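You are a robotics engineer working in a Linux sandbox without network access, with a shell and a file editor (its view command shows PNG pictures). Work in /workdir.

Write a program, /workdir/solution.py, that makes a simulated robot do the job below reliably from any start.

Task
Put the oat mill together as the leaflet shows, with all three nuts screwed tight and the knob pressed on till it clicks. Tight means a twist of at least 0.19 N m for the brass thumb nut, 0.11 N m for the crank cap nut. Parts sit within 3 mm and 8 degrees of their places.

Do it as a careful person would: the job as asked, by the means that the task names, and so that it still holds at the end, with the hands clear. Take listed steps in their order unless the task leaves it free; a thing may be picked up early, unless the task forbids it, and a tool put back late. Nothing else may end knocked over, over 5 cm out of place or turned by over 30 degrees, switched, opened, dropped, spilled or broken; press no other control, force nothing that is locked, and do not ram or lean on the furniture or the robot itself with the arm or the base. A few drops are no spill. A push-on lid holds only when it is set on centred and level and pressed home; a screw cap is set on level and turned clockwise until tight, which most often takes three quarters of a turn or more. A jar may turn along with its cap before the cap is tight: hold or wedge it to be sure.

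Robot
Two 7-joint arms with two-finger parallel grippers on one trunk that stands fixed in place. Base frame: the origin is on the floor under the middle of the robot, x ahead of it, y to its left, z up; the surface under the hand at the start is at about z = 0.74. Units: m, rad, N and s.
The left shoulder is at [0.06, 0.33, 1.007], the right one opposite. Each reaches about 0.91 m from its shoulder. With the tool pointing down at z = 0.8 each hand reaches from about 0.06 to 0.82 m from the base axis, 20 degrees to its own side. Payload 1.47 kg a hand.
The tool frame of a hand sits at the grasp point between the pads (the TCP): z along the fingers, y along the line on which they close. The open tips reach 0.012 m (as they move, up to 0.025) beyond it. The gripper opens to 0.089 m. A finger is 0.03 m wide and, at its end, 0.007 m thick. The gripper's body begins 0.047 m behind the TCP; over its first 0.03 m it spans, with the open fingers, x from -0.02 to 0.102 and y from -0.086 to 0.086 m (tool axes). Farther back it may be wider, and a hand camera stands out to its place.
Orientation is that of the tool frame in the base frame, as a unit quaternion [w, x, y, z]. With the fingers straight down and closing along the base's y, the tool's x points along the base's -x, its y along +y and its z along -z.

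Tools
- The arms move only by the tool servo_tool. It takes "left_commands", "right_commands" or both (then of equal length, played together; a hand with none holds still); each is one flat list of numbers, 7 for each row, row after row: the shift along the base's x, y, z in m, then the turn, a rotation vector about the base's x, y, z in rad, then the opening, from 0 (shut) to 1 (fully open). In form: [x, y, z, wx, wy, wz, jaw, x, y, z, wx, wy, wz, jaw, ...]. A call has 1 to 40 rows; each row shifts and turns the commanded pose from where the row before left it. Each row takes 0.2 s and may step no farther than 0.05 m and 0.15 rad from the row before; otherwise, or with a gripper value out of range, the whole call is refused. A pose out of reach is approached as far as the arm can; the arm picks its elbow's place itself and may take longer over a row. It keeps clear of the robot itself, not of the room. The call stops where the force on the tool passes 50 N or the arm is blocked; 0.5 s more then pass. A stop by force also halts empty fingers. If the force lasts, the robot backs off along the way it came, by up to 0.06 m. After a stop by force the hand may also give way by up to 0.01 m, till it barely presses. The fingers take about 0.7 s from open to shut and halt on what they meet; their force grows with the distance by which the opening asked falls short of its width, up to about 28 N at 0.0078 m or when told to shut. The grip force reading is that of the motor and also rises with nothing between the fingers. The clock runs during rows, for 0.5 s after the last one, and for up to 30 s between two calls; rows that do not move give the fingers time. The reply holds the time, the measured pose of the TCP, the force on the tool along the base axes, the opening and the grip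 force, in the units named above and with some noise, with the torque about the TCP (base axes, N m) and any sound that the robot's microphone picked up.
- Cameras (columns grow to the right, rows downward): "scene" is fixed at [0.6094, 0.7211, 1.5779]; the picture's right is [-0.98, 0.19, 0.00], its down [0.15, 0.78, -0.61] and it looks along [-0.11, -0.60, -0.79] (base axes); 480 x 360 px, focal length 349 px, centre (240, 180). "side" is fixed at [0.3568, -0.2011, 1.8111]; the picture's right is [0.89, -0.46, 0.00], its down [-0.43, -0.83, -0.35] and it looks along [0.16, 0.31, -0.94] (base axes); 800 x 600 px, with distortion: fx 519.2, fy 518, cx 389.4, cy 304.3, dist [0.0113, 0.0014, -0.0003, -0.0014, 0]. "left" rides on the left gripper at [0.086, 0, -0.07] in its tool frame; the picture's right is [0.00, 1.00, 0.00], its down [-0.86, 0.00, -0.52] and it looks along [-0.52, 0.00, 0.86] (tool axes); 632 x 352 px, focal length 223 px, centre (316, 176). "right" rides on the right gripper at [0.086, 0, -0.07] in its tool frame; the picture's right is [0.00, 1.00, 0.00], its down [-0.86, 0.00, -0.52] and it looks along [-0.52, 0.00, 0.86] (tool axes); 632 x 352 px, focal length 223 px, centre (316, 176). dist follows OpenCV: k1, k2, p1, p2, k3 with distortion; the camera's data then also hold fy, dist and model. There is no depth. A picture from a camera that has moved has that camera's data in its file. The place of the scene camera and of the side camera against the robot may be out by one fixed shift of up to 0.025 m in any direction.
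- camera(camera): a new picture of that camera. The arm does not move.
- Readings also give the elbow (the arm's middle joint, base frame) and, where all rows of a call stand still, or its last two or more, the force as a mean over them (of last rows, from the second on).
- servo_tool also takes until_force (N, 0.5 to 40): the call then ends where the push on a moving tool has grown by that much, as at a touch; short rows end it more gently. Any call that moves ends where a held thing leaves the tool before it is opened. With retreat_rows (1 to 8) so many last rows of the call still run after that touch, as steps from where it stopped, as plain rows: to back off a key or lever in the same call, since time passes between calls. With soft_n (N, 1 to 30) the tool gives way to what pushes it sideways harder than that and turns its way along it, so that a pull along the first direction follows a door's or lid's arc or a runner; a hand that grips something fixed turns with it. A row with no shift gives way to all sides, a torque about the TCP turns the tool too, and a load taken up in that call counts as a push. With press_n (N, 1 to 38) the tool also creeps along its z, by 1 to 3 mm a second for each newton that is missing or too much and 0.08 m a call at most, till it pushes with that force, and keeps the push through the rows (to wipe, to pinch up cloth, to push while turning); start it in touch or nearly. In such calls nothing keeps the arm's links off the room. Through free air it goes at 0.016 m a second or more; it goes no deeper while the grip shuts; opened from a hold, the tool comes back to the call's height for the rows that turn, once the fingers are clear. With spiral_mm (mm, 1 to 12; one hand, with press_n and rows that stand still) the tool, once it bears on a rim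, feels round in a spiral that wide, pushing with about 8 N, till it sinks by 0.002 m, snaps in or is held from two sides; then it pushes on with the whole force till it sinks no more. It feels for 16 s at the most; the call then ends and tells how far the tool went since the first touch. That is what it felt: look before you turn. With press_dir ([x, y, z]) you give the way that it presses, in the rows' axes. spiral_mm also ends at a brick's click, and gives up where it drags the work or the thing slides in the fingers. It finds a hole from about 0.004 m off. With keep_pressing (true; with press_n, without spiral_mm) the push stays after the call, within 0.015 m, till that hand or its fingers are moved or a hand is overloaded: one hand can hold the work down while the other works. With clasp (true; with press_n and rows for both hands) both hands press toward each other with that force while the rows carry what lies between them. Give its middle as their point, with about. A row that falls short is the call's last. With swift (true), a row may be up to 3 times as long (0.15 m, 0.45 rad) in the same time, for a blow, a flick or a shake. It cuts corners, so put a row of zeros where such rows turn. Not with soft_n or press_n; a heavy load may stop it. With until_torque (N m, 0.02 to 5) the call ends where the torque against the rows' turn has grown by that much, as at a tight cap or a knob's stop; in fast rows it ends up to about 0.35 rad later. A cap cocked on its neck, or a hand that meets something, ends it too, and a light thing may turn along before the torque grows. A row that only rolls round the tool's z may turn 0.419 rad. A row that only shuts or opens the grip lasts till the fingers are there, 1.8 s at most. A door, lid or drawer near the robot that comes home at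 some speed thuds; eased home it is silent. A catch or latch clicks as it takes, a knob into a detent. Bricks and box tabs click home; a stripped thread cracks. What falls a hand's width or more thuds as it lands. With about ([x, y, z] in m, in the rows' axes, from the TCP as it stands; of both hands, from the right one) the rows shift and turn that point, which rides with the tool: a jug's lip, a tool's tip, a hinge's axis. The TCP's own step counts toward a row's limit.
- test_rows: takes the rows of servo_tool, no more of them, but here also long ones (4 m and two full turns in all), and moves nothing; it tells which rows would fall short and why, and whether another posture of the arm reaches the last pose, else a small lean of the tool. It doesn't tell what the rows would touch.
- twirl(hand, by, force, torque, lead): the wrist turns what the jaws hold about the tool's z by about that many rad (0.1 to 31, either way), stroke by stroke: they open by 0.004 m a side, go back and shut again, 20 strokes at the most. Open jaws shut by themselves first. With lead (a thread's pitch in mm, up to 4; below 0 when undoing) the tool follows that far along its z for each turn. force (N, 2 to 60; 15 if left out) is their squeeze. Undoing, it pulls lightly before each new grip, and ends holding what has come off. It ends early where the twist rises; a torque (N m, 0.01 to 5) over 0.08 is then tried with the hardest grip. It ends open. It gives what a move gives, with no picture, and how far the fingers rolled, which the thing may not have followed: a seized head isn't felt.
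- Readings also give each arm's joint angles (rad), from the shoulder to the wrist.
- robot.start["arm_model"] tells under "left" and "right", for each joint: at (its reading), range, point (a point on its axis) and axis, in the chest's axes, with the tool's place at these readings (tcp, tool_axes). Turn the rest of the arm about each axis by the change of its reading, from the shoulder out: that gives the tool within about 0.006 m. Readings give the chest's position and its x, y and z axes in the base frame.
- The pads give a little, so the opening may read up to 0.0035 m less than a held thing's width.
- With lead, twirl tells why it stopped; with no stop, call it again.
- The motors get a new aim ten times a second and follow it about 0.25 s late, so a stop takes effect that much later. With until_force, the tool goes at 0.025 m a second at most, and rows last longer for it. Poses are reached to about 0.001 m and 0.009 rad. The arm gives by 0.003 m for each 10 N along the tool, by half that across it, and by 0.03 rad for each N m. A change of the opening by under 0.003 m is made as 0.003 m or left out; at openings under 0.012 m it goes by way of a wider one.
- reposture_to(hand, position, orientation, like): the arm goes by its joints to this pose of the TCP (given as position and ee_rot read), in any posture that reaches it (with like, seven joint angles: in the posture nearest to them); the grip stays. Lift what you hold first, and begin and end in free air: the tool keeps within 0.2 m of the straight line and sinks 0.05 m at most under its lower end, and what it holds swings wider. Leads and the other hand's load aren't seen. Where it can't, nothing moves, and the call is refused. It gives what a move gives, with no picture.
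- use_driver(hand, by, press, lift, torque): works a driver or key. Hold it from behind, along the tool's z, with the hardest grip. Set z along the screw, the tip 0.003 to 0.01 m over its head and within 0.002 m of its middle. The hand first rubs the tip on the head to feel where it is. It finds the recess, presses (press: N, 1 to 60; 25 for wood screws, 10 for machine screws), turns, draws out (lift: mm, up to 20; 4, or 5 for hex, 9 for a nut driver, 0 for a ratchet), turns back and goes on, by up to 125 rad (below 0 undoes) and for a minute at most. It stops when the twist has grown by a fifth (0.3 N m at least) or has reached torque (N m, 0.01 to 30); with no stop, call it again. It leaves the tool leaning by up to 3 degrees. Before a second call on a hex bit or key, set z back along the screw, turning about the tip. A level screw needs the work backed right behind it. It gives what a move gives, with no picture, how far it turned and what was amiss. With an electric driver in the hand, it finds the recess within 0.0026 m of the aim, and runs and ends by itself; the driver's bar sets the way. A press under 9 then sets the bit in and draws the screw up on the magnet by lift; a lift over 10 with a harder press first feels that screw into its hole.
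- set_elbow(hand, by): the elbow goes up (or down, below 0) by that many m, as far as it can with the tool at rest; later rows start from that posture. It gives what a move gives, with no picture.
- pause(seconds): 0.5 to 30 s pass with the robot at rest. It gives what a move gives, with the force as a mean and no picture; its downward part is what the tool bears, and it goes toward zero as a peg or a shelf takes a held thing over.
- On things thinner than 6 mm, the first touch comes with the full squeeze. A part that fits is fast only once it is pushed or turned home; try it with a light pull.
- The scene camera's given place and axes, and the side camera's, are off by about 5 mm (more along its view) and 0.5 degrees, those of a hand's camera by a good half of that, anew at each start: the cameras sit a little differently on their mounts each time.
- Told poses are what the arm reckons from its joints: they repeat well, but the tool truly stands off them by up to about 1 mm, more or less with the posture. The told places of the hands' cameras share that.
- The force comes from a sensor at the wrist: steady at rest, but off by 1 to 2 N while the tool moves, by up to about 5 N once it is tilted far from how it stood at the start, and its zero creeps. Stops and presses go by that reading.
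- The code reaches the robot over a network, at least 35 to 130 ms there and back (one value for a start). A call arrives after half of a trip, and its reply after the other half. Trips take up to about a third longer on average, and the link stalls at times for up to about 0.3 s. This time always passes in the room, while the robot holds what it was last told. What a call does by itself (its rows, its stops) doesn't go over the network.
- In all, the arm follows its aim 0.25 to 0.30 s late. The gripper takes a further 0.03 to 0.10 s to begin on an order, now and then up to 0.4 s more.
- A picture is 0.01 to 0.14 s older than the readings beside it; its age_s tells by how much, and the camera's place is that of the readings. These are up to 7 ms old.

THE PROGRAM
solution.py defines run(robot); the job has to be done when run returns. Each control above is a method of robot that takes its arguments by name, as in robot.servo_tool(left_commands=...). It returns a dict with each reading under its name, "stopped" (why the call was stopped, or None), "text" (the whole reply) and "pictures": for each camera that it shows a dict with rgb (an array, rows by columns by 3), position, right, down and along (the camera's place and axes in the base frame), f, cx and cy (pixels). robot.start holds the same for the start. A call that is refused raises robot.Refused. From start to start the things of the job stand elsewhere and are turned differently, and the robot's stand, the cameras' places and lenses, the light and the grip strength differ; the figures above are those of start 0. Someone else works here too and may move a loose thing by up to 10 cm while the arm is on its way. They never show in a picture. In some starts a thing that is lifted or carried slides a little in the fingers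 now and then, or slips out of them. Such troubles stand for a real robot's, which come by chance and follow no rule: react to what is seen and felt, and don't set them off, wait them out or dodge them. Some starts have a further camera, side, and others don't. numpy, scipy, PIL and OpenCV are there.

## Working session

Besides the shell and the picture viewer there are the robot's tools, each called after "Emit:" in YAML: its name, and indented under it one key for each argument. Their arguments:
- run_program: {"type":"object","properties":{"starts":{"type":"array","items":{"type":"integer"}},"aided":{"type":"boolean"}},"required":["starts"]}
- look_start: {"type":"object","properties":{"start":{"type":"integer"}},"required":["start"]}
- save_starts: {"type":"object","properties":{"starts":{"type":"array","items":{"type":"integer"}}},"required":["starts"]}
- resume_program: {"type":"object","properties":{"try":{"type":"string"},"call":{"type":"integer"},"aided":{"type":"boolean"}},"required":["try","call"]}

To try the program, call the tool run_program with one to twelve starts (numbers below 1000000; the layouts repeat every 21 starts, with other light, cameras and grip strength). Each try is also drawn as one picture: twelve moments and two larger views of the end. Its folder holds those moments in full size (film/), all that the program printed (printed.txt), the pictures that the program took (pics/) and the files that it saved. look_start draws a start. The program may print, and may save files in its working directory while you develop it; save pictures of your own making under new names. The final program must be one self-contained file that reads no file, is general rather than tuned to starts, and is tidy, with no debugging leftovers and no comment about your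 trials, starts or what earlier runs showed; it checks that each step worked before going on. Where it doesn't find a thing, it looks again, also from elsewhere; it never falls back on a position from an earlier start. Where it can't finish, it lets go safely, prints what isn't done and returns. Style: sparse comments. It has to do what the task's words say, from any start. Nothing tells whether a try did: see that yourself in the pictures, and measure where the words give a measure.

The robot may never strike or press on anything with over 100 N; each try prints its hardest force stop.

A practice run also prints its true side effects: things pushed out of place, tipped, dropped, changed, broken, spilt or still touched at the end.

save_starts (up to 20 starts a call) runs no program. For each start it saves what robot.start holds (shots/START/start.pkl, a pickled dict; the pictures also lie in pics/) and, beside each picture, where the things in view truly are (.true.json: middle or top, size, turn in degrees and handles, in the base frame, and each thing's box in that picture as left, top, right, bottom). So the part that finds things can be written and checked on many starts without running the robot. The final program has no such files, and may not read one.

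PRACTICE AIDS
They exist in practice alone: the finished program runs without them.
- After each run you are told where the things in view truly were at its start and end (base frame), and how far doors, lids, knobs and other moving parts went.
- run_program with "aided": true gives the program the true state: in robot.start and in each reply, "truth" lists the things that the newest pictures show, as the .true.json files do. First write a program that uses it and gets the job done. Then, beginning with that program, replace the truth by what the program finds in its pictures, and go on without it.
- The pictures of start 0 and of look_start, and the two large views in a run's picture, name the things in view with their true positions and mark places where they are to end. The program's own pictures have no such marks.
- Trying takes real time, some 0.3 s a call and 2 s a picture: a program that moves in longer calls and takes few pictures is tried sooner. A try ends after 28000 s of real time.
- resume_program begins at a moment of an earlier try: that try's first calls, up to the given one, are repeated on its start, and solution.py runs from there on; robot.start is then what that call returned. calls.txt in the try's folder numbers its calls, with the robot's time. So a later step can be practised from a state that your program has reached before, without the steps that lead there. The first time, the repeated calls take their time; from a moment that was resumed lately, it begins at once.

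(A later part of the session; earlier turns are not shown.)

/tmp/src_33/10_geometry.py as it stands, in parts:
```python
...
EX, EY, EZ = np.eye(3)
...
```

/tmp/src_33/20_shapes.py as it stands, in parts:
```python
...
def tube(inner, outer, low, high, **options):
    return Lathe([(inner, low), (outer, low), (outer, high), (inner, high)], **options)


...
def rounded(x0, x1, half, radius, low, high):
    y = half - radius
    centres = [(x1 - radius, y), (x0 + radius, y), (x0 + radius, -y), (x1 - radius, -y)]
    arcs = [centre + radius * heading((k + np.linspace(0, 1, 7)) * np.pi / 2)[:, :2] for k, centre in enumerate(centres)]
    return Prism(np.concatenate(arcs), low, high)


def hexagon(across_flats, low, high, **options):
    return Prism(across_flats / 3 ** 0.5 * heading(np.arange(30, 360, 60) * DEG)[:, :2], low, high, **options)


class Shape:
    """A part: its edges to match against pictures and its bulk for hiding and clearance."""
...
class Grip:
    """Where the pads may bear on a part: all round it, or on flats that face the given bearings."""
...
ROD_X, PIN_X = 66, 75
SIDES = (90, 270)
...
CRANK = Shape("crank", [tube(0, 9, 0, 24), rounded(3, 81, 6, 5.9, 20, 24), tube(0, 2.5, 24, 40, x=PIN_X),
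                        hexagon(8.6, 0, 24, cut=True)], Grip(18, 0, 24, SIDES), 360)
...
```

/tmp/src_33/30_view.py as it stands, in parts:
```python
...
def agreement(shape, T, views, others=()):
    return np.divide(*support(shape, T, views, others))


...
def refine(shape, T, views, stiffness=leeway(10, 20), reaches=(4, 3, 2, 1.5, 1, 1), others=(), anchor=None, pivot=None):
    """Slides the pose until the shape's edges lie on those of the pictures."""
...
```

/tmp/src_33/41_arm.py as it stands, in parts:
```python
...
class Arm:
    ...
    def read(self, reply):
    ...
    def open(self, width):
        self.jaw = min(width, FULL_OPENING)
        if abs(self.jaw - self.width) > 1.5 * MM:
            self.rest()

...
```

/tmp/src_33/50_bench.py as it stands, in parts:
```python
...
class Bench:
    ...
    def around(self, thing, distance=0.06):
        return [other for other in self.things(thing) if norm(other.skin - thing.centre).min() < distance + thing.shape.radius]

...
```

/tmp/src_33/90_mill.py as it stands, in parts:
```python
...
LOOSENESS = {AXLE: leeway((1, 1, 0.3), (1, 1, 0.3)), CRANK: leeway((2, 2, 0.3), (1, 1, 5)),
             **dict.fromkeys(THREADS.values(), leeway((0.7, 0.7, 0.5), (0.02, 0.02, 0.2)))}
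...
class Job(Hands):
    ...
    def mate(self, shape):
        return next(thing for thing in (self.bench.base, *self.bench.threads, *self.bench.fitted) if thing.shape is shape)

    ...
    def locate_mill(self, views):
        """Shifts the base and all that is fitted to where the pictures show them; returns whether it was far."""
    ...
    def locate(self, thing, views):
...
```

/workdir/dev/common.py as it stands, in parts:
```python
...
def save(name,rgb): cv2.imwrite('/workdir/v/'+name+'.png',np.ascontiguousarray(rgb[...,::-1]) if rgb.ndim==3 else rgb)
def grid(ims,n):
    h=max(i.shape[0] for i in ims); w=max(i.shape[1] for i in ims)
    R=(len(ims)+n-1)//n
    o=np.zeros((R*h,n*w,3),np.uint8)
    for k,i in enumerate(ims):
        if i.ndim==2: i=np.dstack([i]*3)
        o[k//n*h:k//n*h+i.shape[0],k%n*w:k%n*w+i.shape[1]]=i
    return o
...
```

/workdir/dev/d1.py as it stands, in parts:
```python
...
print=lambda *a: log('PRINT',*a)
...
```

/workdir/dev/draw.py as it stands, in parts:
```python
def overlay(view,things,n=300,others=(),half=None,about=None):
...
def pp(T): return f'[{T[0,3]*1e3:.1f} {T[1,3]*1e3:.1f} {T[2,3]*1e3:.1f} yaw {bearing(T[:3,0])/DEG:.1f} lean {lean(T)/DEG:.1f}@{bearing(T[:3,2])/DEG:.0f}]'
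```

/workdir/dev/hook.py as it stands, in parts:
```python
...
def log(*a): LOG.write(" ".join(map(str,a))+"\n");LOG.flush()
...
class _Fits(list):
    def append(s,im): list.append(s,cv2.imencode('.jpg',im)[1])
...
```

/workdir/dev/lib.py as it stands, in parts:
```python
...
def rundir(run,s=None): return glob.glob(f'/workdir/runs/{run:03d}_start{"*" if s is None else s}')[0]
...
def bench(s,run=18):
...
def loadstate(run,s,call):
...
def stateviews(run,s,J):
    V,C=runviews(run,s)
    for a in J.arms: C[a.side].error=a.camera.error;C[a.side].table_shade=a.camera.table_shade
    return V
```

View /workdir/v/a.png

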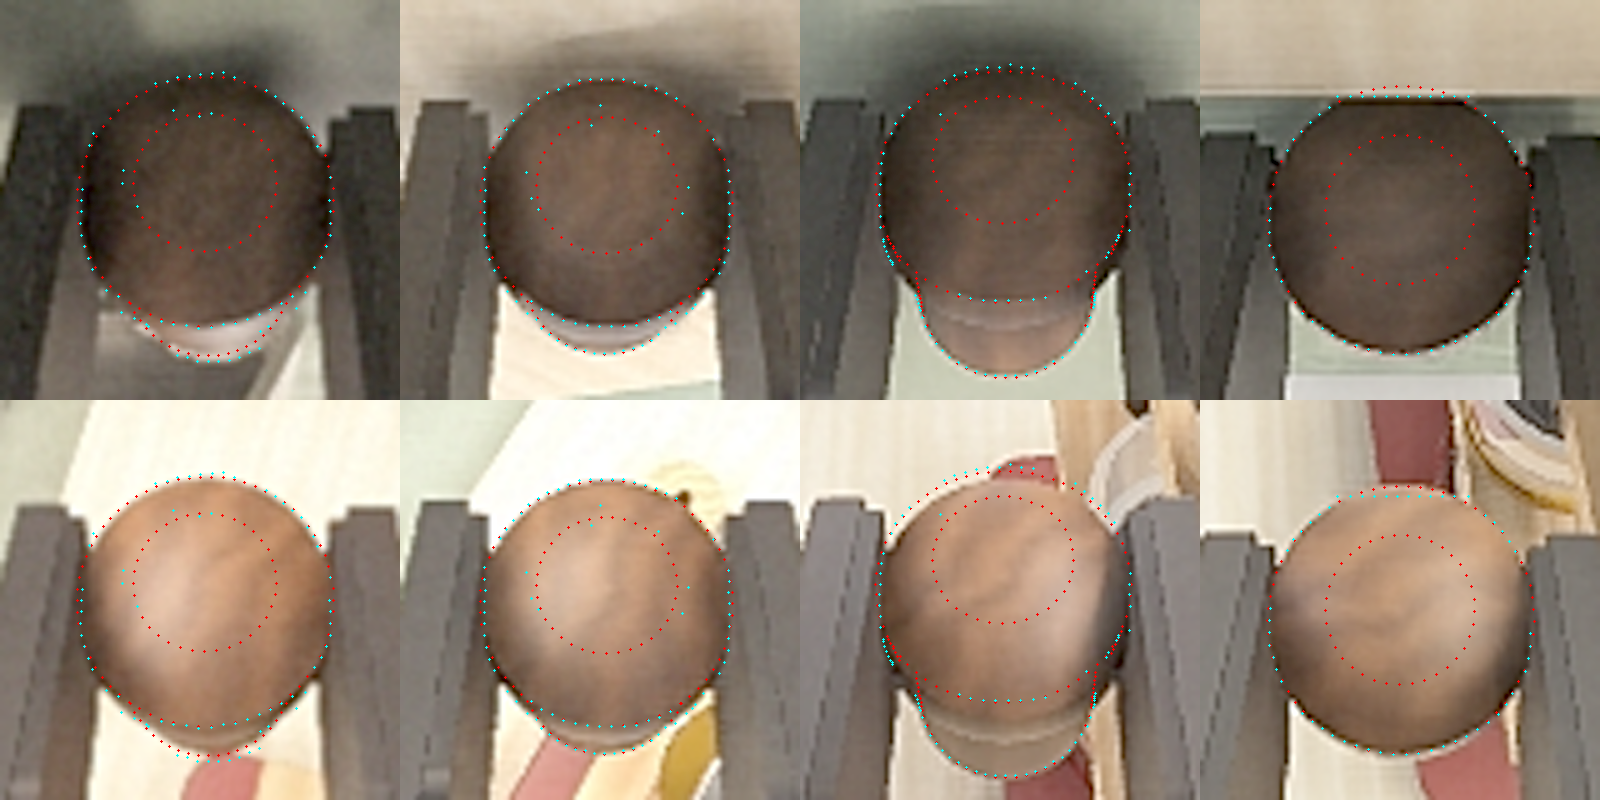

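```bash
cd /workdir; python - <<'E'
import glob,re,collections
R=collections.defaultdict(list)
T={'flour cup':[14],'flour sieve':[45],'spacer post':[14,82],'burr deck':[70],'axle':[70],'cone burr':[85],'ring burr':[82],'hopper':[90],'bridge':[138],'thumb nut':[156.4],'crank':[150],'cap nut':[180.4],'knob':[174]}
for f in glob.glob('runs/03[24]_start*[0-9]/log.txt'):
    for n,h,t in re.findall(r'sunk ([a-z ]+) ([\d.]+) for ([\d.]+)',open(f).read()):
        if round(float(t),1) in T[n]: R[n].append(round(float(h)-float(t)-6,1))
for n,v in R.items(): v.sort();print(n,len(v),v[:4],v[len(v)//2],v[-3:])
E
grep -h "uf3}" runs/03[24]_start*[0-9]/log.txt </dev/null | grep "w0.0" | sed 's/.*servo/servo/; s/F .*row/row/' | awk '{print $NF=="touch\"}" ? $(NF-3) : "none"}' | sort | uniq -c
```

```text
flour cup 23 [-0.7, -0.6, -0.6, -0.5] 0.3 [0.8, 1.4, 2.1]
flour sieve 22 [-2.1, -1.4, -1.2, -1.1] 0.3 [0.7, 0.9, 1.1]
spacer post 86 [-2.6, -2.5, -1.4, -1.0] -0.2 [0.3, 0.3, 0.4]
burr deck 22 [-1.5, -0.5, -0.3, -0.1] 0.2 [0.7, 0.9, 1.2]
axle 22 [-2.4, -1.6, -0.5, -0.3] 0.7 [1.3, 1.4, 1.4]
cone burr 20 [-1.8, -1.5, -1.0, -0.9] -0.2 [0.1, 0.3, 0.5]
ring burr 22 [-1.5, -1.0, -0.9, -0.8] -0.1 [1.3, 1.8, 2.1]
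hopper 22 [-1.4, -0.9, -0.8, -0.7] 0.0 [0.7, 1.0, 1.0]
bridge 20 [-2.3, -0.9, -0.8, -0.6] 0.3 [1.0, 1.1, 1.4]
thumb nut 40 [-1.5, -1.4, -1.4, -1.3] -0.8 [-0.3, -0.3, -0.2]
crank 19 [-3.6, -3.2, -1.7, -0.7] 0.0 [0.5, 0.6, 0.9]
cap nut 19 [-0.6, -0.6, -0.5, -0.4] 0.0 [0.3, 0.3, 0.6]
knob 21 [-6.1, -4.9, -3.7, -2.6] -1.5 [0.0, 0.3, 2.0]
```

```bash
cd /workdir/dev; grep -h "GONE knob confirm" ../runs/034_start8[03]/log.txt </dev/null; grep -n "def rounded" -A6 ../src/20_shapes.py </dev/null; grep -n "PIN_X =" ../src/*.py </dev/null; cat > k9.py <<'E'
from lib import *
import re
ims=[]
M={'old':CRANK}
for r,w in((7.5,5.9),(8,5.9),(8.5,5.9),(9,5.9),(8,6.3)):
    M[r,w]=Shape("crank",[tube(0,9,0,24),rounded(3,78,w,w-.1,20,24),tube(0,r,20,24,x=PIN_X),tube(0,2.5,24,40,x=PIN_X),hexagon(8.6,0,24,cut=True)],Grip(18,0,24,SIDES),360)
for run,s in[(34,78),(34,80),(34,83)]:
    L=open(rundir(run,s)+'/log.txt').read();call=int(re.search(r'STEP 16 knob call (\d+)',L)[1]);vs=eval(re.findall(r'GONE knob confirm (\[.*?\])',L)[1])
    J=loadstate(run,s,call);V=stateviews(run,s,J);V=[V[i] for i in vs];J.locate_mill(V);c=J.mate(CRANK);oth=J.bench.around(c);print(s,pp(c.pose),pp(J.bench.base.pose))
    J.locate(c,V)
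    for k,m in M.items():
        T=refine(m,c.pose,V,LOOSENESS[CRANK],(3,2,1.5,1,1),oth,pivot=0*EZ);print('  ',k,pp(T),'%.2f'%agreement(m,T,V,oth))
        if k==(8,5.9): ims+=[overlay(v,[(m,T)],400,oth) for v in V[::2]]
save('a',grid(ims,3))
E
python k9.py
```

```text
  GONE knob confirm [216] -0.04 0.6 fit102
  GONE knob confirm [217, 218, 219, 220, 221, 222] -0.02 0.5 fit103
  GONE knob confirm [235] -0.22 0.1 fit109
  GONE knob confirm [236, 237, 238, 239, 240, 241] 0.02 0.5 fit110
81:def rounded(x0, x1, half, radius, low, high):
82-    y = half - radius
83-    centres = [(x1 - radius, y), (x0 + radius, y), (x0 + radius, -y), (x1 - radius, -y)]
84-    arcs = [centre + radius * heading((k + np.linspace(0, 1, 7)) * np.pi / 2)[:, :2] for k, centre in enumerate(centres)]
85-    return Prism(np.concatenate(arcs), low, high)
86-
87-
../src/20_shapes.py:171:ROD_X, PIN_X = 66, 75
78 [681.7 91.3 905.8 yaw -89.5 lean 1.2@-95] [681.4 90.1 749.9 yaw -89.9 lean 0.0@0]
   old [680.6 91.3 905.5 yaw -99.8 lean 2.7@-109] 0.37
   (7.5, 5.9) [680.4 91.7 905.6 yaw -99.3 lean 2.9@-109] 0.39
   (8, 5.9) [680.3 91.9 905.6 yaw -99.3 lean 2.8@-105] 0.38
   (8.5, 5.9) [680.4 92.0 905.6 yaw -99.5 lean 2.7@-102] 0.37
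   (9, 5.9) [680.3 92.1 905.6 yaw -99.5 lean 2.5@-99] 0.35
   (8, 6.3) [681.3 92.2 905.4 yaw -99.8 lean 3.7@-102] 0.39
80 [582.5 -9.6 905.2 yaw -91.5 lean 1.1@-70] [582.8 -8.8 749.0 yaw -90.5 lean 0.0@0]
   old [582.2 -9.3 905.5 yaw -90.8 lean 1.2@-150] 0.43
   (7.5, 5.9) [582.2 -9.0 905.5 yaw -90.9 lean 1.2@-149] 0.42
   (8, 5.9) [582.1 -9.1 905.5 yaw -90.9 lean 1.0@-153] 0.40
   (8.5, 5.9) [582.1 -9.1 905.5 yaw -90.9 lean 1.0@-163] 0.36
   (9, 5.9) [582.1 -9.1 905.5 yaw -90.9 lean 0.9@-171] 0.33
   (8, 6.3) [582.3 -8.5 905.2 yaw -91.1 lean 1.1@-82] 0.39
83 [680.8 -10.5 906.6 yaw -90.6 lean 1.3@-48] [682.9 -9.7 750.6 yaw -90.5 lean 0.0@0]
   old [683.4 -9.4 906.7 yaw -97.4 lean 1.2@-137] 0.39
   (7.5, 5.9) [683.4 -9.3 906.7 yaw -97.1 lean 1.4@-138] 0.42
   (8, 5.9) [683.4 -9.0 906.7 yaw -97.3 lean 1.2@-136] 0.40
   (8.5, 5.9) [683.3 -9.0 906.7 yaw -97.4 lean 1.0@-137] 0.37
   (9, 5.9) [683.4 -9.1 906.7 yaw -97.5 lean 1.0@-141] 0.33
   (8, 6.3) [683.1 -9.0 906.7 yaw -97.1 lean 1.1@-127] 0.41
```

View /workdir/v/a.png

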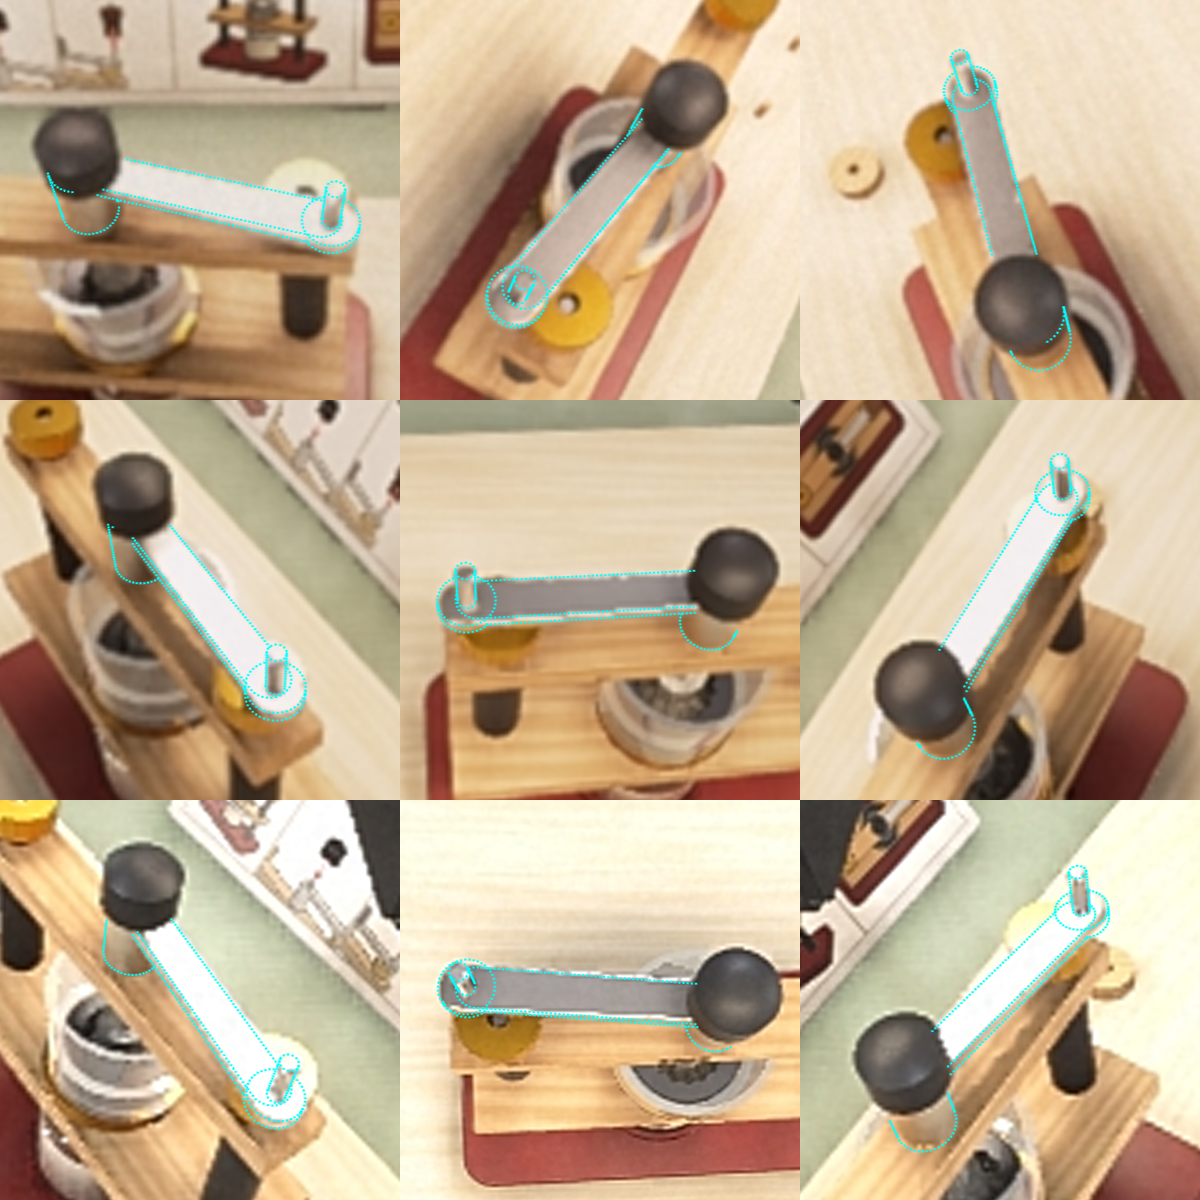

